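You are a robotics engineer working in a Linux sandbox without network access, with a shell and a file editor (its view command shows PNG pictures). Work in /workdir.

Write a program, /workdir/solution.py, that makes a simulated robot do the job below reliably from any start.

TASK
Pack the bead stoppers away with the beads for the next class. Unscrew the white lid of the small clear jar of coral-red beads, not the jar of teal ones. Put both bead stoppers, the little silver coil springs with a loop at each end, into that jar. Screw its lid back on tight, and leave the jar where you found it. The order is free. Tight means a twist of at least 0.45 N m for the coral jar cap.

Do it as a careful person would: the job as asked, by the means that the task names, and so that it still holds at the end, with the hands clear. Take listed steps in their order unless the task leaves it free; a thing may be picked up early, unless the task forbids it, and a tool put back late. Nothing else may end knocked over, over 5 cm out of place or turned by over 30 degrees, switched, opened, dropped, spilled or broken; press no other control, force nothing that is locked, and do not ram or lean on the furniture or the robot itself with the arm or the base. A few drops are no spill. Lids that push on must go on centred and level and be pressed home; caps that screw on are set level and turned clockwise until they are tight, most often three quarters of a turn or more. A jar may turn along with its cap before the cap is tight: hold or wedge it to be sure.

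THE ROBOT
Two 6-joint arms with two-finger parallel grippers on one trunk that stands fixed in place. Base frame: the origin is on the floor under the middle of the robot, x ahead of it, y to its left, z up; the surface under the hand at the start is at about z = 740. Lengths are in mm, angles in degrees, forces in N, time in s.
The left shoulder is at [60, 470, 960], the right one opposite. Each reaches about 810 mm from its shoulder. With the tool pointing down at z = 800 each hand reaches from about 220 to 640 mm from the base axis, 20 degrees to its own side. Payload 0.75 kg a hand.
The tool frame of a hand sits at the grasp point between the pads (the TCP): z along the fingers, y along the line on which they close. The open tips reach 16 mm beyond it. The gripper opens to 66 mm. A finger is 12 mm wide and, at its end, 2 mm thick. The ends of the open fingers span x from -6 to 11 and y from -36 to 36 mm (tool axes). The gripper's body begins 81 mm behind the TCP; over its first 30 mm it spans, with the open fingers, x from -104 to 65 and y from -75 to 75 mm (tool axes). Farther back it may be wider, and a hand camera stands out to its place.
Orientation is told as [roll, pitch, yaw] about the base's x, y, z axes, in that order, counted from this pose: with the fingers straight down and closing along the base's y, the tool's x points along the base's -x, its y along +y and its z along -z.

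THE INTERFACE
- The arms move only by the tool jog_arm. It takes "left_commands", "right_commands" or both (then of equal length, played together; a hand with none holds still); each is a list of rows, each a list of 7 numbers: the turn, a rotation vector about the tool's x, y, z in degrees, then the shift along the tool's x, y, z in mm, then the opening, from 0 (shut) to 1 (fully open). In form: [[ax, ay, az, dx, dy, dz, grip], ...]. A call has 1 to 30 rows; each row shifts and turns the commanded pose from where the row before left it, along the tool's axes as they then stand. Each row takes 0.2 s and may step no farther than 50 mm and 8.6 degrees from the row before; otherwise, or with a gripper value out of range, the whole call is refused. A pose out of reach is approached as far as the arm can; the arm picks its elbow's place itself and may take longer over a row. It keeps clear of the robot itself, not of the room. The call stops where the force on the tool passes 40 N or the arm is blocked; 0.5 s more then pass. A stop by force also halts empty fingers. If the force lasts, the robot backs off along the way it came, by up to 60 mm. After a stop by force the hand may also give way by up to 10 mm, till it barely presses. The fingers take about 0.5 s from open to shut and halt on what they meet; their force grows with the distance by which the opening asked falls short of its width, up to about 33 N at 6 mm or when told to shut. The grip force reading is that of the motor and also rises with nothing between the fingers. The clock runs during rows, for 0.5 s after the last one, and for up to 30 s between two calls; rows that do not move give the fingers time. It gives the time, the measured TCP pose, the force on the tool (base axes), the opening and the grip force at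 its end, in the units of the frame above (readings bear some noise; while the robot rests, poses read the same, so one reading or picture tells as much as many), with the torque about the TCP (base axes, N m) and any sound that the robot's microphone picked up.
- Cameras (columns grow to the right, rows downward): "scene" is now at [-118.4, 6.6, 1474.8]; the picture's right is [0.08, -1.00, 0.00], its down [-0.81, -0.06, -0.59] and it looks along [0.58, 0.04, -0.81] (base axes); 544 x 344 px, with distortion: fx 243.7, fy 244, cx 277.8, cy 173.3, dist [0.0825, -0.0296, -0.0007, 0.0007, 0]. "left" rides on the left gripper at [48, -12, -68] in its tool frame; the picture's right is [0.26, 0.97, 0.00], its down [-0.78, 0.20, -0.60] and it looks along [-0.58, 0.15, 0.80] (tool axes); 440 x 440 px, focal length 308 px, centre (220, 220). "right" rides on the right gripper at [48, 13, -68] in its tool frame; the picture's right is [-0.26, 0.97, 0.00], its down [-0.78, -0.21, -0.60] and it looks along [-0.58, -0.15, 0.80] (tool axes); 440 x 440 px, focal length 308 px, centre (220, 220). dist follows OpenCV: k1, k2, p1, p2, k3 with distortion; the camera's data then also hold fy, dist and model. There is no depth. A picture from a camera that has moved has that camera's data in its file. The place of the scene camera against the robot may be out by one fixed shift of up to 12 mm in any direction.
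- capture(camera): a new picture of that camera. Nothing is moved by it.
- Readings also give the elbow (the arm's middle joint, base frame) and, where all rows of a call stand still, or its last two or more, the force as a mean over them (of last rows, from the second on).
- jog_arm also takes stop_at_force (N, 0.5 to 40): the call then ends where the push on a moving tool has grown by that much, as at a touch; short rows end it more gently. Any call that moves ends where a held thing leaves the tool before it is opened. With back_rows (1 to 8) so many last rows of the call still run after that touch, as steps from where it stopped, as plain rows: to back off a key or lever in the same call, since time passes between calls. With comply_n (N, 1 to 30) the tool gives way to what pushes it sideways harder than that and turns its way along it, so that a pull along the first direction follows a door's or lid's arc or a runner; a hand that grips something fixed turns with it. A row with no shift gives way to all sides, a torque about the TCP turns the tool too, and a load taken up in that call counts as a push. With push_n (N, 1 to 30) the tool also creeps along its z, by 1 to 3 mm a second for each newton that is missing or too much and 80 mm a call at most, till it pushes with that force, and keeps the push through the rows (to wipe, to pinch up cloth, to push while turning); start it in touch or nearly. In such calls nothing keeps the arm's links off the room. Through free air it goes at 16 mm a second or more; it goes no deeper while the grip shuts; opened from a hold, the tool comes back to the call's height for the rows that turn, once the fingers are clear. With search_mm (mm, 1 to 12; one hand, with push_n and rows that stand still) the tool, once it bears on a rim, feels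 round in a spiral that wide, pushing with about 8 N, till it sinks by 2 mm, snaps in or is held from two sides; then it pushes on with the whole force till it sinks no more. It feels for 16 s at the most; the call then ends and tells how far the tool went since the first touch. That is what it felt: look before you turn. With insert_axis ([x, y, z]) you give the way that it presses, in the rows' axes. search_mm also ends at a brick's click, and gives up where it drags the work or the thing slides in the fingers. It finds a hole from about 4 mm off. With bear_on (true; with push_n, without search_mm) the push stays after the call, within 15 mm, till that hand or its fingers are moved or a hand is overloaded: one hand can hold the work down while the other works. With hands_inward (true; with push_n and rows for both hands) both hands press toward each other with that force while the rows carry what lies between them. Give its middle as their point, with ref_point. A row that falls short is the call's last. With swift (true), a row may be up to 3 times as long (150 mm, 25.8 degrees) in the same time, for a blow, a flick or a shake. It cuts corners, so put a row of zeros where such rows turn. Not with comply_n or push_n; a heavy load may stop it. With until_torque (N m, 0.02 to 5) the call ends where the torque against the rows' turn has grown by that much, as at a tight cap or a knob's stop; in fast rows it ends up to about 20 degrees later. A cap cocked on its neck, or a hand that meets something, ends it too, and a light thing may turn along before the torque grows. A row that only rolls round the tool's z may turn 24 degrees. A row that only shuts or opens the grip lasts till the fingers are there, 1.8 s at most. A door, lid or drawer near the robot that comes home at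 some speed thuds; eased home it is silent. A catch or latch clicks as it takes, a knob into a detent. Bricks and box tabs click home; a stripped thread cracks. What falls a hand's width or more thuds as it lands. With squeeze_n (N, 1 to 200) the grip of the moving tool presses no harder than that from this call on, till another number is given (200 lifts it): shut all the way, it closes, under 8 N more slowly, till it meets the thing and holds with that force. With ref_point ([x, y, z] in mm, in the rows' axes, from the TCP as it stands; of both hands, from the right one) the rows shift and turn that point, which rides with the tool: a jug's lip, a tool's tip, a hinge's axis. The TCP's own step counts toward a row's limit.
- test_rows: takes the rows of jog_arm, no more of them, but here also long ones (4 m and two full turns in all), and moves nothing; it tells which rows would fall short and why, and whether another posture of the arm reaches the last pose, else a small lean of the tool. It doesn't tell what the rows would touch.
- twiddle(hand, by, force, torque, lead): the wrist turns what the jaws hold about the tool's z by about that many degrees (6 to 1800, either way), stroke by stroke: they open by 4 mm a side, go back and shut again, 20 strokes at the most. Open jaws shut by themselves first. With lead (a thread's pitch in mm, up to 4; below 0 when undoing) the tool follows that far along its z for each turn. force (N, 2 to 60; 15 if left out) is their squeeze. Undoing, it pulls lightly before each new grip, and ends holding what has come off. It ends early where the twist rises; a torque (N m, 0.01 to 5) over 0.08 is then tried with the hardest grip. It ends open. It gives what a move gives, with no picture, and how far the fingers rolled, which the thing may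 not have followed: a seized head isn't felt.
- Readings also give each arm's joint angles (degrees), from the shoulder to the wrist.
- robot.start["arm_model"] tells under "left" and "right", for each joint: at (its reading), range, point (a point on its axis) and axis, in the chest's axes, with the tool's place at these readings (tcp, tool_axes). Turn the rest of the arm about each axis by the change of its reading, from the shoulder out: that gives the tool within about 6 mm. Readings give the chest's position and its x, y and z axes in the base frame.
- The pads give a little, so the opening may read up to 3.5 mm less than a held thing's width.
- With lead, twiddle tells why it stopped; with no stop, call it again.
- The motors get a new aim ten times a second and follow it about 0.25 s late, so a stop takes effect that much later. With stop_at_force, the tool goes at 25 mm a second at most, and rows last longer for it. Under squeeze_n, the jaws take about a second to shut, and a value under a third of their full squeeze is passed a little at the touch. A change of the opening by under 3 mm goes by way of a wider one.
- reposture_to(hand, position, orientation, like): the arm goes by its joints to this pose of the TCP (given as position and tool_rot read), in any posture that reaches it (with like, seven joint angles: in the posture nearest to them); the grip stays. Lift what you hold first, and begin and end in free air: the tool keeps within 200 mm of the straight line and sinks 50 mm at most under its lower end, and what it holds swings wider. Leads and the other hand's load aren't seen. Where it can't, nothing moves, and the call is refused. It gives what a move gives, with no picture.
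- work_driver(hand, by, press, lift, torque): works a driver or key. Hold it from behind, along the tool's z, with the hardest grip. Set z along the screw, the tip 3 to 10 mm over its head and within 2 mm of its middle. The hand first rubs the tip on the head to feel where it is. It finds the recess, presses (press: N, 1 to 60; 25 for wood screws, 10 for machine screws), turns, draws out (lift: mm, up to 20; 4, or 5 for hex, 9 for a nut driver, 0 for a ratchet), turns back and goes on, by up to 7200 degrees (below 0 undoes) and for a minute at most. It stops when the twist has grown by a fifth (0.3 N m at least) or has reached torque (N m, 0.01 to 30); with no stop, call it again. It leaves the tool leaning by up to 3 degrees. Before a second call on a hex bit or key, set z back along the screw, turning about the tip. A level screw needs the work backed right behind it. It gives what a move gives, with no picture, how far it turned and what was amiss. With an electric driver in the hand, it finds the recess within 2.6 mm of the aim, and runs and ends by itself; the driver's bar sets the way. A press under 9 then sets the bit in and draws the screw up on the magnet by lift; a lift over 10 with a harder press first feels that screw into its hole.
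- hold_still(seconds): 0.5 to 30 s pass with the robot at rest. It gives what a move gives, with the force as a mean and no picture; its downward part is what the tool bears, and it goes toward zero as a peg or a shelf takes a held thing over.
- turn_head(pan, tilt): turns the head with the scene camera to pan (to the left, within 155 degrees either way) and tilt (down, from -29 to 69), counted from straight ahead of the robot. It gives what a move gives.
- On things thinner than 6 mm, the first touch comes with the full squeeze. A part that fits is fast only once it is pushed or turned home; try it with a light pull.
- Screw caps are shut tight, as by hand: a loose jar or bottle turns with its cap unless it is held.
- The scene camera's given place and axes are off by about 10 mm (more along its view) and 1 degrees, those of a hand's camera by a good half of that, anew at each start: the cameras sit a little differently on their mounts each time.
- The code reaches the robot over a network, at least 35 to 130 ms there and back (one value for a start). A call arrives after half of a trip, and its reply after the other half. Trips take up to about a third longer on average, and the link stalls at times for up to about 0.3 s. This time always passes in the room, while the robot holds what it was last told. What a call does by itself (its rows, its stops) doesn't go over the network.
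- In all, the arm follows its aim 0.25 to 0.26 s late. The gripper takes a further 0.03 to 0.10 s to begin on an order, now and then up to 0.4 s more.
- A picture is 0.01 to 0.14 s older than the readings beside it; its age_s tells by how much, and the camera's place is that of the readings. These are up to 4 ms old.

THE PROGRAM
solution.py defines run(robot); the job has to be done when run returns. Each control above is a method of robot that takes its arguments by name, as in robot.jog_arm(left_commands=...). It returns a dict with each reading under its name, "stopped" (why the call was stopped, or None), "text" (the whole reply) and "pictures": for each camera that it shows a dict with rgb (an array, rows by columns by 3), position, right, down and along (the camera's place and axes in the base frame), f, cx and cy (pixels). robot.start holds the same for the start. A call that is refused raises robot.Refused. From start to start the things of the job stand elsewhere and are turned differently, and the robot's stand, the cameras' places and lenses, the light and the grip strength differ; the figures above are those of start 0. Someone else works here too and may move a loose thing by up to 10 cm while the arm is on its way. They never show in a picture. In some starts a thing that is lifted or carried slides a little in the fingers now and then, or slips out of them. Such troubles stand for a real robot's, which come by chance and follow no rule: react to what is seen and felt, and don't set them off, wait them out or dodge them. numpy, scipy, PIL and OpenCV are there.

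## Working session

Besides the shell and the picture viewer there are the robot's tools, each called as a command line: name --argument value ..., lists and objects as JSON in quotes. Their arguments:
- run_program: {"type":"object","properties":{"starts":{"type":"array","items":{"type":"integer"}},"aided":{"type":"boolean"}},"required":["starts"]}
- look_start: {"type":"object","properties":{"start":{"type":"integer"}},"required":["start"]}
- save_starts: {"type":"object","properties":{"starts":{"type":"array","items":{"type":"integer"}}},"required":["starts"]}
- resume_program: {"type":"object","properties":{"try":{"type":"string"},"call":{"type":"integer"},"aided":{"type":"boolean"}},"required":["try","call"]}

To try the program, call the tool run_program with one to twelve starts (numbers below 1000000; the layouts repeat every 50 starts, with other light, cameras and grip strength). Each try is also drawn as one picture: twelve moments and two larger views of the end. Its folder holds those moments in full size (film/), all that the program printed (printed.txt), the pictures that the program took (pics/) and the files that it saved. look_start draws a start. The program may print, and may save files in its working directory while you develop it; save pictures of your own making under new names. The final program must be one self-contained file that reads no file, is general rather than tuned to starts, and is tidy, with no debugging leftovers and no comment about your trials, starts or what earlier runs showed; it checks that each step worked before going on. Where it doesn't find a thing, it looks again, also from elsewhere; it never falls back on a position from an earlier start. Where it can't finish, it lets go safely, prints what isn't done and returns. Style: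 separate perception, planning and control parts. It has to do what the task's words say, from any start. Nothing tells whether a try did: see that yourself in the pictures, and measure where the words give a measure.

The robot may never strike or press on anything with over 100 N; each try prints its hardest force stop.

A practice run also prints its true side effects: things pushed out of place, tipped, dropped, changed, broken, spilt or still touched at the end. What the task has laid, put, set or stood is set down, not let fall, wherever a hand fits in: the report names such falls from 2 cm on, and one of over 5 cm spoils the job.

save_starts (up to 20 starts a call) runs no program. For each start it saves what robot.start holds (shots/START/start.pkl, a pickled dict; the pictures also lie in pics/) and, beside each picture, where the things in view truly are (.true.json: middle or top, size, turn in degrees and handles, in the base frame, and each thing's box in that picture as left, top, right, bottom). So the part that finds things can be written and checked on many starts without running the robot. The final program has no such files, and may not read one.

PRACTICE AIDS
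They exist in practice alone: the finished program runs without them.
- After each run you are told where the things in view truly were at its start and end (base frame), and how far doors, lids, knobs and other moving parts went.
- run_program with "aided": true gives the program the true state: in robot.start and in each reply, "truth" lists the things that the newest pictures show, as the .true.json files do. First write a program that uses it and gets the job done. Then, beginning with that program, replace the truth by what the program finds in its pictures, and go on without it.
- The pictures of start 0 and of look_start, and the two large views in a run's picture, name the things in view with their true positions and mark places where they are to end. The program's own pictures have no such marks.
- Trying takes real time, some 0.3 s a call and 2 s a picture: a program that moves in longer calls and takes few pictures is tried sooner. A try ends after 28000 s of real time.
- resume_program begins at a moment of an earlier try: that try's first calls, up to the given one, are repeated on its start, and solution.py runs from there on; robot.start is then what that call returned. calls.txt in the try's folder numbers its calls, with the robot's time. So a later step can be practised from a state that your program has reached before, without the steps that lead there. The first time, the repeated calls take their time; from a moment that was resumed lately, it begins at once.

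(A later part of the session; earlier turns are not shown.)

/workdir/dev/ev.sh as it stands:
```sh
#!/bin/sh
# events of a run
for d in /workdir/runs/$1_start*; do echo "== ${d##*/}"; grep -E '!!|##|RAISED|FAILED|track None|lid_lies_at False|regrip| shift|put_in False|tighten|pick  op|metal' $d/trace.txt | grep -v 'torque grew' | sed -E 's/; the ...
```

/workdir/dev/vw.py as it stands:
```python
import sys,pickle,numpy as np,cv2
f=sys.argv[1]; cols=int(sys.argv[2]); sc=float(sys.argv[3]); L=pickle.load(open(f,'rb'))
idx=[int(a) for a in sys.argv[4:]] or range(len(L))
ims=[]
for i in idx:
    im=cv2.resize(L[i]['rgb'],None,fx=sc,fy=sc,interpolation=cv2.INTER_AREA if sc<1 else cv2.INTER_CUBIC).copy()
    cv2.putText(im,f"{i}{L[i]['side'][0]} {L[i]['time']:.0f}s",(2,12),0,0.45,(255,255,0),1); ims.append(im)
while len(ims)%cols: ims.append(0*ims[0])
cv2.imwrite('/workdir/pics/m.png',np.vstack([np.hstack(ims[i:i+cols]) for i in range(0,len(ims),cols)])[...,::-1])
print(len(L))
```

run_program --starts '[38,50,57,59,60,61,62,63,64,65,66,67]' --aided true

```text
start 38: the program ran to its end; ended at 472 s after 279 calls; force stops 0; side effects: none; picture: runs/023_start38/film.png
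truly, at the start (base frame, mm): coral bead jar middle [450.0, -200.0, 836.0], turned -90.0 degrees; spring bead stopper middle [431.0, 85.0, 745.0], turned 102.0 degrees; spring bead stopper middle [484.0, 43.0, 745.0], turned -132.0 degrees; coral jar cap middle [450.0, -200.0, 869.0], turned -90.0 degrees; acrylic block middle [450.0, -200.0, 770.0], turned -90.0 degrees; oval resin pendant middle [630.0, -220.0, 742.0], turned -90.0 degrees; round resin pendant middle [630.0, -160.0, 742.0], turned -90.0 degrees; silver band ring middle [600.0, 0.0, 742.0], turned -90.0 degrees
truly, at the end (base frame, mm): coral bead jar middle [452.0, -200.0, 836.0], turned -85.0 degrees; coral jar cap middle [452.0, -200.0, 869.0], turned -21.0 degrees; hand mirror middle [685.0, -365.0, 746.0], turned 0.0 degrees; oval resin pendant middle [630.0, -220.0, 742.0], turned -90.0 degrees; acrylic block middle [450.0, -200.0, 770.0], turned -90.0 degrees; purple bracelet middle [670.0, 455.0, 852.0], turned -90.0 degrees; bead scale middle [685.0, -560.0, 749.0], turned -90.0 degrees; bead scale tare button middle [599.0, -615.0, 759.0], slid to -0.0 (shut 0.0, open 2.0); teal jar cap middle [700.0, 300.0, 809.0], turned -90.0 degrees; round resin pendant middle [630.0, -160.0, 742.0], turned -90.0 degrees; packing drawer middle [504.0, -487.0, 637.0], slid to 0.0 (shut 0.0, open 340.0); bead dish middle [615.0, 260.0, 757.0], turned -90.0 degrees; turntable key middle [836.0, -440.0, 763.0], slid to -0.0 (shut 0.0, open 2.0); teal bead jar middle [700.0, 300.0, 776.0], turned -90.0 degrees; bracelet arm middle [670.0, 480.0, 810.0], turned -90.0 degrees; coin middle [575.0, -705.0, 741.0], turned -90.0 degrees
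truly, parts that move: packing drawer slides from 0 (shut) to 340 (open) mm: 0 at the start, 0 to 0 on the way, 0 at the end; tool drawer slides from 0 (shut) to 340 (open) mm: 0 at the start, 0 to 0 on the way, 0 at the end; cleaner start key slides from 0 (shut) to 2 (open) mm: -0 at the start, -0 to -0 on the way, -0 at the end; bead scale tare button slides from 0 (shut) to 2 (open) mm: -0 at the start, -0 to -0 on the way, -0 at the end; lamp timer key slides from 0 (shut) to 2 (open) mm: -0 at the start, -0 to -0 on the way, -0 at the end; lamp tray slides from 0 (shut) to 100 (open) mm: 0 at the start, 0 to 0 on the way, 0 at the end; turntable key slides from 0 (shut) to 2 (open) mm: -0 at the start, -0 to -0 on the way, -0 at the end; reader OK key slides from 0 (shut) to 2 (open) mm: -0 at the start, -0 to -0 on the way, -0 at the end
Not done: 2 of 2 stoppers were not seen to go into the jar.

start 50: the program ran to its end; ended at 274 s after 175 calls; force stops 0; side effects: none; picture: runs/023_start50/film.png
truly, at the start (base frame, mm): coral bead jar middle [350.0, -150.0, 836.0], turned -90.0 degrees; spring bead stopper middle [418.0, 144.0, 745.0], turned 5.0 degrees; spring bead stopper middle [439.0, 37.0, 745.0], turned -92.0 degrees; coral jar cap middle [350.0, -150.0, 869.0], turned -90.0 degrees; acrylic block middle [350.0, -150.0, 770.0], turned -90.0 degrees; silver band ring middle [500.0, 50.0, 742.0], turned -90.0 degrees; silver signet ring middle [500.0, 10.0, 744.0], turned -90.0 degrees; oval resin pendant middle [530.0, -170.0, 742.0], turned -90.0 degrees; repair dish middle [540.0, 160.0, 752.0], turned -90.0 degrees; round resin pendant middle [530.0, -110.0, 742.0], turned -90.0 degrees; silver bangle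 middle [570.0, 30.0, 743.0], turned -90.0 degrees; bead dish middle [515.0, 310.0, 757.0], turned -90.0 degrees; hand mirror middle [585.0, -315.0, 746.0], turned 0.0 degrees
truly, at the end (base frame, mm): coral bead jar middle [349.0, -149.0, 836.0], turned -91.0 degrees; spring bead stopper middle [348.0, -156.0, 839.0], turned -62.0 degrees; spring bead stopper middle [354.0, -145.0, 839.0], turned -41.0 degrees; coral jar cap middle [349.0, -149.0, 869.0], turned -24.0 degrees; acrylic block middle [350.0, -150.0, 770.0], turned -90.0 degrees; oval resin pendant middle [530.0, -170.0, 742.0], turned -90.0 degrees; round resin pendant middle [530.0, -110.0, 742.0], turned -90.0 degrees; silver bangle middle [570.0, 30.0, 743.0], turned -90.0 degrees; repair dish middle [540.0, 160.0, 752.0], turned -90.0 degrees; hand mirror middle [585.0, -315.0, 746.0], turned 0.0 degrees; bead dish middle [515.0, 310.0, 757.0], turned -90.0 degrees
truly, parts that move: bead scale tare button slides from 0 (shut) to 2 (open) mm: -0 at the start, -0 to -0 on the way, -0 at the end; 10 dollar key slides from 0 (shut) to 2 (open) mm: -0 at the start, -0 to -0 on the way, -0 at the end; cleaner start key slides from 0 (shut) to 2 (open) mm: -0 at the start, -0 to -0 on the way, -0 at the end; turntable key slides from 0 (shut) to 2 (open) mm: -0 at the start, -0 to -0 on the way, -0 at the end; lamp timer key slides from 0 (shut) to 2 (open) mm: -0 at the start, -0 to -0 on the way, -0 at the end; lamp tray slides from 0 (shut) to 100 (open) mm: 0 at the start, 0 to 0 on the way, 0 at the end; turntable plate turns from 0 (shut) to 360 (open) degrees: -0 at the start, -0 to -0 on the way, -0 at the end; cleaner lid turns from 0 (shut) to 100 (open) degrees: -0 at the start, -0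 to -0 on the way, -0 at the end
Both stoppers are in the jar and its lid is tight.

start 57: the program ran to its end; ended at 272 s after 163 calls; force stops 0; side effects: none; picture: runs/023_start57/film.png
truly, at the start (base frame, mm): coral bead jar middle [350.0, -100.0, 836.0], turned -90.0 degrees; spring bead stopper middle [342.0, 193.0, 745.0], turned -175.0 degrees; spring bead stopper middle [407.0, 224.0, 745.0], turned -70.0 degrees; coral jar cap middle [350.0, -100.0, 869.0], turned -90.0 degrees; acrylic block middle [350.0, -100.0, 770.0], turned -90.0 degrees; oval resin pendant middle [530.0, -120.0, 742.0], turned -90.0 degrees; round resin pendant middle [530.0, -60.0, 742.0], turned -90.0 degrees; silver signet ring middle [500.0, 60.0, 744.0], turned -90.0 degrees; silver band ring middle [500.0, 100.0, 742.0], turned -90.0 degrees
truly, at the end (base frame, mm): coral bead jar middle [350.0, -102.0, 836.0], turned -90.0 degrees; spring bead stopper middle [336.0, -95.0, 838.0], turned 20.0 degrees; spring bead stopper middle [348.0, -107.0, 841.0], turned -116.0 degrees; coral jar cap middle [350.0, -102.0, 869.0], turned -21.0 degrees; acrylic block middle [350.0, -100.0, 770.0], turned -90.0 degrees; silver signet ring middle [500.0, 60.0, 744.0], turned -90.0 degrees; round resin pendant middle [530.0, -60.0, 742.0], turned -90.0 degrees; oval resin pendant middle [530.0, -120.0, 742.0], turned -90.0 degrees; silver bangle middle [570.0, 80.0, 743.0], turned -90.0 degrees; repair dish middle [540.0, 210.0, 752.0], turned -90.0 degrees; hand mirror middle [585.0, -265.0, 746.0], turned 0.0 degrees; bead dish middle [515.0, 360.0, 757.0], turned -90.0 degrees
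truly, parts that move: bead scale tare button slides from 0 (shut) to 2 (open) mm: -0 at the start, -0 to -0 on the way, -0 at the end; turntable key slides from 0 (shut) to 2 (open) mm: -0 at the start, -0 to -0 on the way, -0 at the end; 10 dollar key slides from 0 (shut) to 2 (open) mm: -0 at the start, -0 to -0 on the way, -0 at the end; lamp timer key slides from 0 (shut) to 2 (open) mm: -0 at the start, -0 to -0 on the way, -0 at the end; 25 dollar key slides from 0 (shut) to 2 (open) mm: -0 at the start, -0 to -0 on the way, -0 at the end; lamp tray slides from 0 (shut) to 100 (open) mm: 0 at the start, 0 to 0 on the way, 0 at the end; cleaner start key slides from 0 (shut) to 2 (open) mm: -0 at the start, -0 to -0 on the way, -0 at the end; turntable plate turns from 0 (shut) to 360 (open) degrees: -0 at the start, -0 to -0 on the way, -0 at the end
Both stoppers are in the jar and its lid is tight.

start 59: the program ran to its end; ended at 269 s after 175 calls; force stops 0; side effects: none; picture: runs/023_start59/film.png
truly, at the start (base frame, mm): coral bead jar middle [400.0, -150.0, 836.0], turned -90.0 degrees; spring bead stopper middle [373.0, 159.0, 745.0], turned -7.0 degrees; spring bead stopper middle [455.0, 160.0, 745.0], turned -15.0 degrees; coral jar cap middle [400.0, -150.0, 869.0], turned -90.0 degrees; acrylic block middle [400.0, -150.0, 770.0], turned -90.0 degrees; oval resin pendant middle [580.0, -170.0, 742.0], turned -90.0 degrees; round resin pendant middle [580.0, -110.0, 742.0], turned -90.0 degrees; silver band ring middle [550.0, 50.0, 742.0], turned -90.0 degrees; silver signet ring middle [550.0, 10.0, 744.0], turned -90.0 degrees; repair dish middle [590.0, 160.0, 752.0], turned -90.0 degrees
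truly, at the end (base frame, mm): coral bead jar middle [402.0, -149.0, 836.0], turned -89.0 degrees; spring bead stopper middle [400.0, -153.0, 835.0], turned -69.0 degrees; spring bead stopper middle [414.0, -145.0, 837.0], turned -69.0 degrees; coral jar cap middle [402.0, -149.0, 869.0], turned -6.0 degrees; acrylic block middle [400.0, -150.0, 770.0], turned -90.0 degrees; oval resin pendant middle [580.0, -170.0, 742.0], turned -90.0 degrees; round resin pendant middle [580.0, -110.0, 742.0], turned -90.0 degrees; tool drawer middle [454.0, 92.0, 637.0], slid to 0.0 (shut 0.0, open 340.0); silver bangle middle [620.0, 30.0, 743.0], turned -90.0 degrees; repair dish middle [590.0, 160.0, 752.0], turned -90.0 degrees; hand mirror middle [635.0, -315.0, 746.0], turned 0.0 degrees; packing drawer middle [454.0, -437.0, 637.0], slid to 0.0 (shut 0.0, open 340.0); bead dish middle [565.0, 310.0, 757.0], turned -90.0 degrees
truly, parts that move: packing drawer slides from 0 (shut) to 340 (open) mm: 0 at the start, 0 to 0 on the way, 0 at the end; turntable key slides from 0 (shut) to 2 (open) mm: -0 at the start, -0 to -0 on the way, -0 at the end; tool drawer slides from 0 (shut) to 340 (open) mm: 0 at the start, 0 to 0 on the way, 0 at the end; bead scale tare button slides from 0 (shut) to 2 (open) mm: -0 at the start, -0 to -0 on the way, -0 at the end; lamp timer key slides from 0 (shut) to 2 (open) mm: -0 at the start, -0 to -0 on the way, -0 at the end; lamp tray slides from 0 (shut) to 100 (open) mm: 0 at the start, 0 to 0 on the way, 0 at the end; cleaner start key slides from 0 (shut) to 2 (open) mm: -0 at the start, -0 to -0 on the way, -0 at the end; turntable plate turns from 0 (shut) to 360 (open) degrees: -0 at the start, -0 to -0 on the way, -0 at the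 end
Both stoppers are in the jar and its lid is tight.

start 60: the program ran to its end; ended at 239 s after 150 calls; force stops 0; side effects: none; picture: runs/023_start60/film.png
truly, at the start (base frame, mm): coral bead jar middle [400.0, -150.0, 836.0], turned -90.0 degrees; spring bead stopper middle [428.0, 42.0, 745.0], turned 76.0 degrees; spring bead stopper middle [468.0, 32.0, 745.0], turned 105.0 degrees; coral jar cap middle [400.0, -150.0, 869.0], turned -90.0 degrees; acrylic block middle [400.0, -150.0, 770.0], turned -90.0 degrees; silver band ring middle [550.0, 50.0, 742.0], turned -90.0 degrees; silver signet ring middle [550.0, 10.0, 744.0], turned -90.0 degrees; repair dish middle [590.0, 160.0, 752.0], turned -90.0 degrees
truly, at the end (base frame, mm): coral bead jar middle [402.0, -150.0, 836.0], turned -87.0 degrees; spring bead stopper middle [411.0, -153.0, 835.0], turned 78.0 degrees; spring bead stopper middle [390.0, -149.0, 835.0], turned 18.0 degrees; coral jar cap middle [402.0, -150.0, 869.0], turned -19.0 degrees; acrylic block middle [400.0, -150.0, 770.0], turned -90.0 degrees; oval resin pendant middle [580.0, -170.0, 742.0], turned -90.0 degrees; round resin pendant middle [580.0, -110.0, 742.0], turned -90.0 degrees; tool drawer middle [454.0, 92.0, 637.0], slid to 0.0 (shut 0.0, open 340.0); silver bangle middle [620.0, 30.0, 743.0], turned -90.0 degrees; repair dish middle [590.0, 160.0, 752.0], turned -90.0 degrees; hand mirror middle [635.0, -315.0, 746.0], turned 0.0 degrees; bead dish middle [565.0, 310.0, 757.0], turned -90.0 degrees; packing drawer middle [454.0, -437.0, 637.0], slid to 0.0 (shut 0.0, open 340.0)
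truly, parts that move: bead scale tare button slides from 0 (shut) to 2 (open) mm: -0 at the start, -0 to -0 on the way, -0 at the end; tool drawer slides from 0 (shut) to 340 (open) mm: 0 at the start, 0 to 0 on the way, 0 at the end; packing drawer slides from 0 (shut) to 340 (open) mm: 0 at the start, 0 to 0 on the way, 0 at the end; lamp timer key slides from 0 (shut) to 2 (open) mm: -0 at the start, -0 to -0 on the way, -0 at the end; lamp tray slides from 0 (shut) to 100 (open) mm: 0 at the start, 0 to 0 on the way, 0 at the end; cleaner start key slides from 0 (shut) to 2 (open) mm: -0 at the start, -0 to -0 on the way, -0 at the end; 10 dollar key slides from 0 (shut) to 2 (open) mm: -0 at the start, -0 to -0 on the way, -0 at the end; 25 dollar key slides from 0 (shut) to 2 (open) mm: -0 at the start, -0 to -0 on the way, -0 at the end
Both stoppers are in the jar and its lid is tight.

start 61: the program ran to its end; ended at 271 s after 178 calls; force stops 0; side effects: none; picture: runs/023_start61/film.png
truly, at the start (base frame, mm): coral bead jar middle [400.0, -150.0, 836.0], turned -90.0 degrees; spring bead stopper middle [275.0, 61.0, 745.0], turned -76.0 degrees; spring bead stopper middle [439.0, 105.0, 745.0], turned -30.0 degrees; coral jar cap middle [400.0, -150.0, 869.0], turned -90.0 degrees; acrylic block middle [400.0, -150.0, 770.0], turned -90.0 degrees; silver band ring middle [550.0, 50.0, 742.0], turned -90.0 degrees; silver signet ring middle [550.0, 10.0, 744.0], turned -90.0 degrees; oval resin pendant middle [580.0, -170.0, 742.0], turned -90.0 degrees; round resin pendant middle [580.0, -110.0, 742.0], turned -90.0 degrees; repair dish middle [590.0, 160.0, 752.0], turned -90.0 degrees
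truly, at the end (base frame, mm): coral bead jar middle [400.0, -152.0, 836.0], turned -90.0 degrees; spring bead stopper middle [405.0, -151.0, 839.0], turned -44.0 degrees; spring bead stopper middle [397.0, -157.0, 835.0], turned -68.0 degrees; coral jar cap middle [400.0, -152.0, 869.0], turned -25.0 degrees; acrylic block middle [400.0, -150.0, 770.0], turned -90.0 degrees; oval resin pendant middle [580.0, -170.0, 742.0], turned -90.0 degrees; round resin pendant middle [580.0, -110.0, 742.0], turned -90.0 degrees; tool drawer middle [454.0, 92.0, 637.0], slid to 0.0 (shut 0.0, open 340.0); silver bangle middle [620.0, 30.0, 743.0], turned -90.0 degrees; repair dish middle [590.0, 160.0, 752.0], turned -90.0 degrees; hand mirror middle [635.0, -315.0, 746.0], turned 0.0 degrees; cleaner start key middle [714.0, 94.0, 783.0], slid to -0.0 (shut 0.0, open 2.0); packing drawer middle [454.0, -437.0, 637.0], slid to 0.0 (shut 0.0, open 340.0)
truly, parts that move: packing drawer slides from 0 (shut) to 340 (open) mm: 0 at the start, 0 to 0 on the way, 0 at the end; tool drawer slides from 0 (shut) to 340 (open) mm: 0 at the start, 0 to 0 on the way, 0 at the end; bead scale tare button slides from 0 (shut) to 2 (open) mm: -0 at the start, -0 to -0 on the way, -0 at the end; lamp timer key slides from 0 (shut) to 2 (open) mm: -0 at the start, -0 to -0 on the way, -0 at the end; lamp tray slides from 0 (shut) to 100 (open) mm: 0 at the start, 0 to 0 on the way, 0 at the end; cleaner start key slides from 0 (shut) to 2 (open) mm: -0 at the start, -0 to -0 on the way, -0 at the end; turntable key slides from 0 (shut) to 2 (open) mm: -0 at the start, -0 to -0 on the way, -0 at the end
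Both stoppers are in the jar and its lid is tight.

start 62: the program ran to its end; ended at 381 s after 227 calls; force stops 0; side effects: bead stopper on the floor; picture: runs/023_start62/film.png
truly, at the start (base frame, mm): coral bead jar middle [400.0, -150.0, 836.0], turned -90.0 degrees; spring bead stopper middle [308.0, 176.0, 745.0], turned 69.0 degrees; spring bead stopper middle [414.0, 117.0, 745.0], turned 151.0 degrees; coral jar cap middle [400.0, -150.0, 869.0], turned -90.0 degrees; acrylic block middle [400.0, -150.0, 770.0], turned -90.0 degrees; silver band ring middle [550.0, 50.0, 742.0], turned -90.0 degrees; oval resin pendant middle [580.0, -170.0, 742.0], turned -90.0 degrees
truly, at the end (base frame, mm): coral bead jar middle [397.0, -153.0, 836.0], turned -85.0 degrees; spring bead stopper middle [397.0, -158.0, 839.0], turned 112.0 degrees; coral jar cap middle [397.0, -153.0, 869.0], turned -10.0 degrees; acrylic block middle [400.0, -150.0, 770.0], turned -90.0 degrees; bead scale tare button middle [549.0, -565.0, 759.0], slid to -0.0 (shut 0.0, open 2.0); packing drawer middle [454.0, -437.0, 637.0], slid to 0.0 (shut 0.0, open 340.0); teal jar cap middle [650.0, 350.0, 809.0], turned -90.0 degrees; bead dish middle [565.0, 310.0, 757.0], turned -90.0 degrees; oval resin pendant middle [580.0, -170.0, 742.0], turned -90.0 degrees; repair dish middle [590.0, 160.0, 752.0], turned -90.0 degrees; purple bracelet middle [620.0, 505.0, 852.0], turned -90.0 degrees; bead scale middle [635.0, -510.0, 749.0], turned -90.0 degrees; hand mirror middle [635.0, -315.0, 746.0], turned 0.0 degrees; teal bead jar middle [650.0, 350.0, 776.0], turned -90.0 degrees; round resin pendant middle [580.0, -110.0, 742.0], turned -90.0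 degrees; coin middle [525.0, -655.0, 741.0], turned -90.0 degrees
truly, parts that move: 10 dollar key slides from 0 (shut) to 2 (open) mm: -0 at the start, -0 to -0 on the way, -0 at the end; tool drawer slides from 0 (shut) to 340 (open) mm: 0 at the start, 0 to 0 on the way, 0 at the end; cleaner start key slides from 0 (shut) to 2 (open) mm: -0 at the start, -0 to -0 on the way, -0 at the end; bead scale tare button slides from 0 (shut) to 2 (open) mm: -0 at the start, -0 to -0 on the way, -0 at the end; packing drawer slides from 0 (shut) to 340 (open) mm: 0 at the start, 0 to 0 on the way, 0 at the end; lamp timer key slides from 0 (shut) to 2 (open) mm: -0 at the start, -0 to -0 on the way, -0 at the end; lamp tray slides from 0 (shut) to 100 (open) mm: 0 at the start, 0 to 0 on the way, 0 at the end; turntable key slides from 0 (shut) to 2 (open) mm: -0 at the start, -0 to -0 on the way, -0 at the end
Not done: 1 of 2 stoppers were not seen to go into the jar.

start 63: the program ran to its end; ended at 260 s after 154 calls; force stops 0; side effects: none; picture: runs/023_start63/film.png
truly, at the start (base frame, mm): coral bead jar middle [350.0, -100.0, 836.0], turned -90.0 degrees; spring bead stopper middle [301.0, 216.0, 745.0], turned -14.0 degrees; spring bead stopper middle [390.0, 143.0, 745.0], turned 115.0 degrees; coral jar cap middle [350.0, -100.0, 869.0], turned -90.0 degrees; acrylic block middle [350.0, -100.0, 770.0], turned -90.0 degrees; silver band ring middle [500.0, 100.0, 742.0], turned -90.0 degrees; repair dish middle [540.0, 210.0, 752.0], turned -90.0 degrees; silver signet ring middle [500.0, 60.0, 744.0], turned -90.0 degrees; bead dish middle [515.0, 360.0, 757.0], turned -90.0 degrees; silver bangle middle [570.0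, 80.0, 743.0], turned -90.0 degrees; round resin pendant middle [530.0, -60.0, 742.0], turned -90.0 degrees; oval resin pendant middle [530.0, -120.0, 742.0], turned -90.0 degrees; teal jar cap middle [600.0, 400.0, 809.0], turned -90.0 degrees; cleaner start key middle [664.0, 144.0, 783.0], slid to -0.0 (shut 0.0, open 2.0)
truly, at the end (base frame, mm): coral bead jar middle [350.0, -100.0, 836.0], turned -90.0 degrees; spring bead stopper middle [341.0, -109.0, 833.0], turned -64.0 degrees; spring bead stopper middle [354.0, -102.0, 836.0], turned 116.0 degrees; coral jar cap middle [350.0, -100.0, 869.0], turned -17.0 degrees; acrylic block middle [350.0, -100.0, 770.0], turned -90.0 degrees; oval resin pendant middle [530.0, -120.0, 742.0], turned -90.0 degrees; round resin pendant middle [530.0, -60.0, 742.0], turned -90.0 degrees; silver bangle middle [570.0, 80.0, 743.0], turned -90.0 degrees; repair dish middle [540.0, 210.0, 752.0], turned -90.0 degrees; hand mirror middle [585.0, -265.0, 746.0], turned 0.0 degrees; bead dish middle [515.0, 360.0, 757.0], turned -90.0 degrees
truly, parts that move: cleaner start key slides from 0 (shut) to 2 (open) mm: -0 at the start, -0 to -0 on the way, -0 at the end; turntable key slides from 0 (shut) to 2 (open) mm: -0 at the start, -0 to -0 on the way, -0 at the end; lamp timer key slides from 0 (shut) to 2 (open) mm: -0 at the start, -0 to -0 on the way, -0 at the end; bead scale tare button slides from 0 (shut) to 2 (open) mm: -0 at the start, -0 to -0 on the way, -0 at the end; 10 dollar key slides from 0 (shut) to 2 (open) mm: -0 at the start, -0 to -0 on the way, -0 at the end; lamp tray slides from 0 (shut) to 100 (open) mm: 0 at the start, 0 to 0 on the way, 0 at the end; turntable plate turns from 0 (shut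) to 360 (open) degrees: -0 at the start, -0 to -0 on the way, -0 at the end; 25 dollar key slides from 0 (shut) to 2 (open) mm: -0 at the start, -0 to -0 on the way, -0 at the end
Both stoppers are in the jar and its lid is tight.

start 64: the program ran to its end; ended at 448 s after 268 calls; force stops 0; side effects: none; picture: runs/023_start64/film.png
truly, at the start (base frame, mm): coral bead jar middle [450.0, -200.0, 836.0], turned -90.0 degrees; spring bead stopper middle [407.0, -23.0, 745.0], turned -98.0 degrees; spring bead stopper middle [529.0, 54.0, 745.0], turned 67.0 degrees; coral jar cap middle [450.0, -200.0, 869.0], turned -90.0 degrees; acrylic block middle [450.0, -200.0, 770.0], turned -90.0 degrees; oval resin pendant middle [630.0, -220.0, 742.0], turned -90.0 degrees; round resin pendant middle [630.0, -160.0, 742.0], turned -90.0 degrees
truly, at the end (base frame, mm): coral bead jar middle [452.0, -199.0, 836.0], turned -85.0 degrees; spring bead stopper middle [456.0, -212.0, 843.0], turned -7.0 degrees; spring bead stopper middle [448.0, -192.0, 834.0], turned -86.0 degrees; coral jar cap middle [452.0, -199.0, 869.0], turned -21.0 degrees; acrylic block middle [450.0, -200.0, 770.0], turned -90.0 degrees; packing drawer middle [504.0, -487.0, 637.0], slid to 0.0 (shut 0.0, open 340.0); oval resin pendant middle [630.0, -220.0, 742.0], turned -90.0 degrees; teal jar cap middle [700.0, 300.0, 809.0], turned -90.0 degrees; bead dish middle [615.0, 260.0, 757.0], turned -90.0 degrees; bead scale middle [685.0, -560.0, 749.0], turned -90.0 degrees; hand mirror middle [685.0, -365.0, 746.0], turned 0.0 degrees; purple bracelet middle [670.0, 455.0, 852.0], turned -90.0 degrees; round resin pendant middle [630.0, -160.0,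 742.0], turned -90.0 degrees; coin middle [575.0, -705.0, 741.0], turned -90.0 degrees; teal bead jar middle [700.0, 300.0, 776.0], turned -90.0 degrees; repair dish middle [640.0, 110.0, 752.0], turned -90.0 degrees
truly, parts that move: packing drawer slides from 0 (shut) to 340 (open) mm: 0 at the start, 0 to 0 on the way, 0 at the end; tool drawer slides from 0 (shut) to 340 (open) mm: 0 at the start, 0 to 0 on the way, 0 at the end; cleaner start key slides from 0 (shut) to 2 (open) mm: -0 at the start, -0 to -0 on the way, -0 at the end; lamp timer key slides from 0 (shut) to 2 (open) mm: -0 at the start, -0 to -0 on the way, -0 at the end; lamp tray slides from 0 (shut) to 100 (open) mm: 0 at the start, 0 to 0 on the way, 0 at the end; bead scale tare button slides from 0 (shut) to 2 (open) mm: -0 at the start, -0 to -0 on the way, -0 at the end; turntable key slides from 0 (shut) to 2 (open) mm: -0 at the start, -0 to -0 on the way, -0 at the end; reader OK key slides from 0 (shut) to 2 (open) mm: -0 at the start, -0 to -0 on the way, -0 at the end
Not done: 1 of 2 stoppers were not seen to go into the jar.

start 65: the program ran to its end; ended at 349 s after 222 calls; force stops 0; side effects: none; picture: runs/023_start65/film.png
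truly, at the start (base frame, mm): coral bead jar middle [400.0, -100.0, 836.0], turned -90.0 degrees; spring bead stopper middle [351.0, 234.0, 745.0], turned -6.0 degrees; spring bead stopper middle [421.0, 141.0, 745.0], turned 39.0 degrees; coral jar cap middle [400.0, -100.0, 869.0], turned -90.0 degrees; acrylic block middle [400.0, -100.0, 770.0], turned -90.0 degrees; oval resin pendant middle [580.0, -120.0, 742.0], turned -90.0 degrees; round resin pendant middle [580.0, -60.0, 742.0], turned -90.0 degrees
truly, at the end (base frame, mm): coral bead jar middle [400.0, -101.0, 836.0], turned -84.0 degrees; spring bead stopper middle [404.0, -97.0, 838.0], turned 119.0 degrees; spring bead stopper middle [398.0, -105.0, 834.0], turned -54.0 degrees; coral jar cap middle [400.0, -101.0, 869.0], turned -22.0 degrees; acrylic block middle [400.0, -100.0, 770.0], turned -90.0 degrees; silver signet ring middle [550.0, 60.0, 744.0], turned -90.0 degrees; oval resin pendant middle [580.0, -120.0, 742.0], turned -90.0 degrees; round resin pendant middle [580.0, -60.0, 742.0], turned -90.0 degrees; tool drawer middle [454.0, 142.0, 637.0], slid to 0.0 (shut 0.0, open 340.0); silver bangle middle [620.0, 80.0, 743.0], turned -90.0 degrees; repair dish middle [590.0, 210.0, 752.0], turned -90.0 degrees; hand mirror middle [635.0, -265.0, 746.0], turned 0.0 degrees; cleaner start key middle [714.0, 144.0, 783.0], slid to -0.0 (shut 0.0, open 2.0); bead dish middle [565.0, 360.0, 757.0], turned -90.0 degrees
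truly, parts that move: packing drawer slides from 0 (shut) to 340 (open) mm: 0 at the start, 0 to 0 on the way, 0 at the end; turntable key slides from 0 (shut) to 2 (open) mm: -0 at the start, -0 to -0 on the way, -0 at the end; tool drawer slides from 0 (shut) to 340 (open) mm: 0 at the start, 0 to 0 on the way, 0 at the end; bead scale tare button slides from 0 (shut) to 2 (open) mm: -0 at the start, -0 to -0 on the way, -0 at the end; 10 dollar key slides from 0 (shut) to 2 (open) mm: -0 at the start, -0 to -0 on the way, -0 at the end; cleaner start key slides from 0 (shut) to 2 (open) mm: -0 at the start, -0 to -0 on the way, -0 at the end; lamp timer key slides from 0 (shut) to 2 (open) mm: -0 at the start, -0 to -0 on the way, -0 at the end; lamp tray slides from 0 (shut) to 100 (open) mm: 0 at the start, 0 to 0 on the way, 0 at the end
Both stoppers are in the jar and its lid is tight.

start 66: the program ran to its end; ended at 429 s after 265 calls; force stops 0; side effects: none; picture: runs/023_start66/film.png
truly, at the start (base frame, mm): coral bead jar middle [450.0, -200.0, 836.0], turned -90.0 degrees; spring bead stopper middle [453.0, 12.0, 745.0], turned -72.0 degrees; spring bead stopper middle [504.0, 85.0, 745.0], turned -5.0 degrees; coral jar cap middle [450.0, -200.0, 869.0], turned -90.0 degrees; acrylic block middle [450.0, -200.0, 770.0], turned -90.0 degrees; silver band ring middle [600.0, 0.0, 742.0], turned -90.0 degrees; silver signet ring middle [600.0, -40.0, 744.0], turned -90.0 degrees
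truly, at the end (base frame, mm): coral bead jar middle [450.0, -200.0, 836.0], turned -86.0 degrees; spring bead stopper middle [454.0, -190.0, 837.0], turned 102.0 degrees; spring bead stopper middle [438.0, -204.0, 836.0], turned -142.0 degrees; coral jar cap middle [450.0, -200.0, 869.0], turned -20.0 degrees; acrylic block middle [450.0, -200.0, 770.0], turned -90.0 degrees; oval resin pendant middle [630.0, -220.0, 742.0], turned -90.0 degrees; silver signet ring middle [600.0, -40.0, 744.0], turned -90.0 degrees; round resin pendant middle [630.0, -160.0, 742.0], turned -90.0 degrees; silver band ring middle [600.0, 0.0, 742.0], turned -90.0 degrees; tool drawer middle [504.0, 42.0, 637.0], slid to 0.0 (shut 0.0, open 340.0); silver bangle middle [670.0, -20.0, 743.0], turned -90.0 degrees; repair dish middle [640.0, 110.0, 752.0], turned -90.0 degrees; hand mirror middle [685.0, -365.0, 746.0], turned 0.0 degrees; cleaner start key middle [764.0, 44.0, 783.0], slid to -0.0 (shut 0.0, open 2.0); lamp timer key middle [860.0, -210.0, 826.0], slid to -0.0 (shut 0.0, open 2.0); packing drawer middle [504.0, -487.0, 637.0], slid to 0.0 (shut 0.0, open 340.0)
truly, parts that move: tool drawer slides from 0 (shut) to 340 (open) mm: 0 at the start, 0 to 0 on the way, 0 at the end; packing drawer slides from 0 (shut) to 340 (open) mm: 0 at the start, 0 to 0 on the way, 0 at the end; lamp timer key slides from 0 (shut) to 2 (open) mm: -0 at the start, -0 to -0 on the way, -0 at the end; lamp tray slides from 0 (shut) to 100 (open) mm: 0 at the start, 0 to 0 on the way, 0 at the end; cleaner start key slides from 0 (shut) to 2 (open) mm: -0 at the start, -0 to -0 on the way, -0 at the end; turntable key slides from 0 (shut) to 2 (open) mm: -0 at the start, -0 to -0 on the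 way, -0 at the end; bead scale tare button slides from 0 (shut) to 2 (open) mm: -0 at the start, -0 to -0 on the way, -0 at the end; 10 dollar key slides from 0 (shut) to 2 (open) mm: -0 at the start, -0 to -0 on the way, -0 at the end
Both stoppers are in the jar and its lid is tight.

start 67: the program ran to its end; ended at 274 s after 176 calls; force stops 0; side effects: none; picture: runs/023_start67/film.png
truly, at the start (base frame, mm): coral bead jar middle [400.0, -150.0, 836.0], turned -90.0 degrees; spring bead stopper middle [445.0, 188.0, 745.0], turned -15.0 degrees; spring bead stopper middle [464.0, 147.0, 745.0], turned -179.0 degrees; coral jar cap middle [400.0, -150.0, 869.0], turned -90.0 degrees; acrylic block middle [400.0, -150.0, 770.0], turned -90.0 degrees; silver band ring middle [550.0, 50.0, 742.0], turned -90.0 degrees; silver signet ring middle [550.0, 10.0, 744.0], turned -90.0 degrees; repair dish middle [590.0, 160.0, 752.0], turned -90.0 degrees
truly, at the end (base frame, mm): coral bead jar middle [398.0, -151.0, 836.0], turned -88.0 degrees; spring bead stopper middle [386.0, -158.0, 833.0], turned -70.0 degrees; spring bead stopper middle [400.0, -154.0, 837.0], turned 106.0 degrees; coral jar cap middle [398.0, -151.0, 869.0], turned -18.0 degrees; acrylic block middle [400.0, -150.0, 770.0], turned -90.0 degrees; oval resin pendant middle [580.0, -170.0, 742.0], turned -90.0 degrees; round resin pendant middle [580.0, -110.0, 742.0], turned -90.0 degrees; tool drawer middle [454.0, 92.0, 637.0], slid to 0.0 (shut 0.0, open 340.0); silver bangle middle [620.0, 30.0, 743.0], turned -90.0 degrees; repair dish middle [590.0, 160.0, 752.0], turned -90.0 degrees; hand mirror middle [635.0, -315.0, 746.0], turned 0.0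 degrees; bead dish middle [565.0, 310.0, 757.0], turned -90.0 degrees; packing drawer middle [454.0, -437.0, 637.0], slid to 0.0 (shut 0.0, open 340.0)
truly, parts that move: bead scale tare button slides from 0 (shut) to 2 (open) mm: -0 at the start, -0 to -0 on the way, -0 at the end; tool drawer slides from 0 (shut) to 340 (open) mm: 0 at the start, 0 to 0 on the way, 0 at the end; cleaner start key slides from 0 (shut) to 2 (open) mm: -0 at the start, -0 to -0 on the way, -0 at the end; packing drawer slides from 0 (shut) to 340 (open) mm: 0 at the start, 0 to 0 on the way, 0 at the end; lamp timer key slides from 0 (shut) to 2 (open) mm: -0 at the start, -0 to -0 on the way, -0 at the end; lamp tray slides from 0 (shut) to 100 (open) mm: 0 at the start, 0 to 0 on the way, 0 at the end; turntable key slides from 0 (shut) to 2 (open) mm: -0 at the start, -0 to -0 on the way, -0 at the end; 10 dollar key slides from 0 (shut) to 2 (open) mm: -0 at the start, -0 to -0 on the way, -0 at the end
Both stoppers are in the jar and its lid is tight.
```

```bash
cd /workdir && dev/ev.sh 023 210
```

```text
== 023_start38
45 shift  v6  
   ## left opening 53.1 -> 52.0 at 108.6 pos [428.7, -180.5, 836.4]
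   !! left 155.2 stopped in row 6 (left hand): the held thing left the tool F[3.9, -4.5, 5.5] T[0.19, 0.27, -0.02] q[ 46.1  46.6  55.5  -3.1  65.7 -90.8]
   ## left opening 10.3 -> 0.0 at 155.2 pos [479.2, 48.3, 864.4]
156 pick  v24  ead jar[437, -186, 836]y-85t0 jar cap[530, -413, 905]y-155t1 stopper[430, 86, 745]y102t0 stopper[450, 85, 747]y-116t6
172 pick  v26  ead jar[437, -186, 836]y-85t0 jar cap[530, -413, 905]y-155t1 stopper[430, 86, 745]y102t0 stopper[450, 85, 747]y-116t6
187 pick  v28  ead jar[437, -186, 836]y-85t0 jar cap[530, -413, 905]y-155t1 stopper[430, 86, 745]y102t0 stopper[450, 85, 747]y-116t6
204 pick  v30  ead jar[437, -186, 836]y-85t0 jar cap[530, -413, 905]y-154t1 stopper[430, 86, 745]y102t0 stopper[450, 85, 747]y-116t6
301 tighten 0.63 v48  
331 shift  v52  
   !! left 340.1 left hand out of reach, approached as far as the arm can F[-2.7, 0.7, -8.7] T[-0.29, -0.28, 0.06] q[ 61.3  21.7 101.2   1.   -1.5  12.5]
   !! reposture left 340.1 -> 342.9 moved [  0.6   4.5 -48.7  -1.5 102.5  50.2]
382 pick  v57  ead jar[452, -200, 836]y-85t0 jar cap[452, -200, 869]y-21t0 stopper[438, 86, 745]y101t0 stopper[475, 72, 744]y-46t133
413 pick  v61  ead jar[452, -200, 836]y-85t0 jar cap[452, -200, 869]y-21t0 stopper[455, 94, 745]y110t0 stopper[481, 72, 744]y-63t133
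449 pick  v65  ead jar[452, -200, 836]y-85t0 jar cap[452, -200, 869]y-21t0 stopper[478, 107, 745]y88t0 stopper[490, 72, 744]y-98t133
metal 95
== 023_start50
259 tighten 0.66 v37  
   !! right 261.0 right hand out of reach, approached as far as the arm can F[5.1, 6.4, 2.0] T[-0.38, 0.28, 0.02] q[47.3 21.5 96.   0.5 63.4 95.8]
metal 51 271 493
== 023_start57
   ## left opening 51.7 -> 52.4 at 82.4 pos [337.9, -94.2, 839.2]
257 tighten 0.62 v37  
metal 64 269 469
== 023_start59
   ## right opening 59.1 -> 57.8 at 90.4 pos [517.1, -368.1, 909.1]
   ## right opening 58.2 -> 55.8 at 215.1 pos [402.4, -152.5, 906.8]
238 regrip_lid  v40  
257 tighten 0.66 v40  
metal 32 236 402
== 023_start60
226 tighten 0.63 v37  
metal 7 181 251
== 023_start61
258 tighten 0.65 v38  
   ## left opening 51.7 -> 52.4 at 261.6 pos [404.8, -142.1, 832.0]
metal 43 277 435
== 023_start62
   ## left opening 52.9 -> 51.9 at 91.6 pos [375.8, -153.4, 835.3]
   ## right opening 58.8 -> 56.0 at 99.7 pos [515.8, -364.5, 913.5]
   !! left 194.2 stopped in row 5 (left hand): the held thing left the tool F[2.1, -2.3, 5.7] T[0.3, 0.26, 0.07] q[ 52.8  26.  112.9  -6.9  38.9 -58.7]
   ## left opening 14.5 -> 0.2 at 194.2 pos [307.8, 167.5, 778.3]
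198 pick  v29  ead jar[399, -151, 836]y-85t0 jar cap[517, -366, 906]y-138t1 stopper[301, 180, 745]y72t0
   !! left 228.5 stopped in row 13 (left hand): the held thing left the tool F[12.4, -27.0, 1.3] T[0.44, 0.12, 0.03] q[63.8 42.  58.6 -5.7 56.3 -0.9]
   ## left opening 14.4 -> 0.0 at 228.5 pos [347.7, -77.5, 904.3]
   ## sound 228.5 ['heard: thud, thud']
329 tighten 0.63 v51  
metal 31 245 255
== 023_start63
   ## left opening 14.1 -> 7.8 at 175.6 pos [297.6, 210.0, 914.4]
247 tighten 0.62 v37  
metal 26 148 298
== 023_start64
55 shift  v6  
   ## left opening 52.9 -> 51.8 at 120.1 pos [409.9, -189.6, 841.2]
   ## left opening 8.6 -> 7.8 at 175.9 pos [527.0, 44.3, 785.4]
   track None None v30
222 pick  v30  ead jar[437, -187, 836]y-85t0 jar cap[528, -419, 904]y-155t0 stopper[433, -180, 835]y-83t146
379 tighten 0.61 v53  
408 shift  v57  
metal 78 215 238
== 023_start65
   ## left opening 53.3 -> 52.3 at 93.9 pos [376.0, -104.0, 839.1]
   !! left 149.2 stopped in row 3 (left hand): the held thing left the tool F[-7.8, 14.3, -4.8] T[-0.25, -0.17, 0.01] q[60.9 35.7 64.7 -3.9 56.7  2. ]
   ## left opening 13.9 -> 0.1 at 149.2 pos [359.6, -45.4, 930.4]
   ## sound 149.2 ['heard: thud']
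   l settle<1.5 n4 miss[-1.7  1.7 -4. ] q[57.4 59.2] FAILED
336 tighten 0.61 v44  
metal 41 46 276 409
== 023_start66
66 shift  v6  
   l settle<1.4 n4 miss[-1.4  2.2 -3.6] q[55.2 56.7] FAILED
   l settle<1.5 n4 miss[-1.3  2.1 -3.4] q[53.5 61.7] FAILED
344 lid_lies_at False v40  
   !! right 351.5 stopped in row 3 (right hand): it sank and bears again, or is held from two sides; the com F[6.0, 3.7, 2.5] T[0.05, 0.23, -0.05] q[  37.    28.6   83.9   -2.2   67.1 -163.5]
376 tighten 0.63 v42  
422 shift  v46  
metal 123 286 383
== 023_start67
261 tighten 0.62 v41  
metal 57 210 393
```

```bash
cd /workdir && sed -n '/ open /,/hold_open/p' runs/023_start38/trace.txt | cut -c1-200 | head -70; cd dev; python3 vw.py ../runs/023_start38/views.pkl 4 0.9 21 22 23 24 25 26 27 28
```

```text
122 open  op 65.8/57.1 v19  
   l settle<2.5 n1 miss[-0.1 -0.3  0.3] q[46.9 50.9] 
128 inspect  [ 426.5 -190.1  818.3] op 65.8/56.9 v20 drift[-1.3  0.6  0. ] ead jar[437, -186, 836]y-85t0 jar cap[530, -412, 905]y-155t1
128 metal 95.51 op 65.8/56.9 v20  
130 note st[470.   35.  744.7] h225 s0.21 st[427.   80.  744.7] h90 s0.15 op 65.8/56.9 v21  
   l settle<4.0 n1 miss[-0.   0.  -0.5] q[49.2 60.5] 
   track st[478.2  44.  754.9] h222 s0.26 [14.9 -1.  60.4] v22
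   l settle<2.0 n1 miss[-1.2  0.9 -0.7] q[52.  59.7] 
   track st[479.9  45.7 753.8] h222 s0.24 [ 5.3 -0.9 37.6] v23
   l settle<1.5 n2 miss[0.1 0.4 0. ] q[53.8 58.8] 
   track st[480.9  46.7 753.8] h222 s0.22 [ 3.8 -2.3 25.1] v24
   l settle<1.4 n0 miss[-0.9 -0.6  0. ] q[53.8 58.8] 
152 pinch mid[ 2.   0.  11.4] op 10.4/56.9 v24  
   !! left 155.2 stopped in row 6 (left hand): the held thing left the tool; the commanded pose is now the  F[3.9, -4.5, 5.5] T[0.19, 0.27, -0.02] q[ 46.1  46.6  55.5  -3.1  65.7 -90.8]
   ## left opening 10.3 -> 0.0 at 155.2 pos [479.2, 48.3, 864.4]
156 pick  op 65.9/56.9 v24  ead jar[437, -186, 836]y-85t0 jar cap[530, -413, 905]y-155t1 stopper[430, 86, 745]y102t0 stopper[450, 85, 747]y-116t6
161 note st[439.   78.  744.7] h240 s0.13 op 65.9/56.9 v25  
   l settle<4.0 n1 miss[ 0.9 -0.6  2.4] q[46.9 63.3] 
   track st[429.9  85.8 754.1] h96 s0.27 [  5.1 -12.9  64.3] v26
172 pick  op 65.9/56.9 v26  ead jar[437, -186, 836]y-85t0 jar cap[530, -413, 905]y-155t1 stopper[430, 86, 745]y102t0 stopper[450, 85, 747]y-116t6
176 note st[434.   76.  744.7] h240 s0.11 op 65.9/56.9 v27  
   l settle<4.0 n1 miss[ 0.6 -1.2 -0.2] q[46.7 64.2] 
   track st[429.8  84.2 751.5] h96 s0.29 [ 8.4 -9.  64.3] v28
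187 pick  op 65.9/56.9 v28  ead jar[437, -186, 836]y-85t0 jar cap[530, -413, 905]y-155t1 stopper[430, 86, 745]y102t0 stopper[450, 85, 747]y-116t6
191 note st[435.   74.  744.7] h240 s0.11 op 65.9/56.9 v29  
   l settle<4.0 n2 miss[ 1.3  0.3 -2.4] q[47.3 63.6] 
   track st[430.2  84.8 752.4] h96 s0.29 [  8.8 -10.6  61.2] v30
204 pick  op 65.9/56.9 v30  ead jar[437, -186, 836]y-85t0 jar cap[530, -413, 905]y-154t1 stopper[430, 86, 745]y102t0 stopper[450, 85, 747]y-116t6
208 note  op 65.9/56.9 v31  
211 note  op 65.9/56.9 v32  
215 note  op 65.9/56.9 v33  
219 note  op 65.9/56.9 v34  
222 note  op 65.9/56.9 v35  
225 note  op 65.9/56.9 v36  
228 note  op 65.9/56.9 v37  
235 note  op 65.9/56.9 v38  
239 note  op 65.9/56.9 v39  
242 note  op 65.9/56.9 v40  
242 fetch  op 65.9/56.9 v40  
242 pack False op 65.9/56.9 v40  
   l settle<2.5 n1 miss[-0.9 -0.5 -1.2] q[46.7 51.5] 
247 inspect  [ 426.7 -190.2  818.3] op 65.9/56.9 v41 drift[-1.1  0.5  0. ] ead jar[437, -186, 836]y-85t0 jar cap[522, -570, 909]y-173t1
   l settle<4.0 n1 miss[0.1 1.6 1.4] q[52.8 83. ] 
   l settle<1.5 n5 miss[0.3 0.2 0.1] q[60.4 67.8] 
260 centre_by_beads [ 432.1 -188.2  872.6] op 65.9/56.9 v42  
   l settle<1.3 n2 miss[ 0.4  0.3 -0.4] q[65.6 57.6] 
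265 clasp  op 51.8/56.9 v42  
265 centre_by_beads [ 432.6 -187.9  872.6] op 51.8/56.9 v43  
265 note_seat  op 51.8/56.9 v43  
265 hold_open  op 51.8/56.9 v43  
72
```

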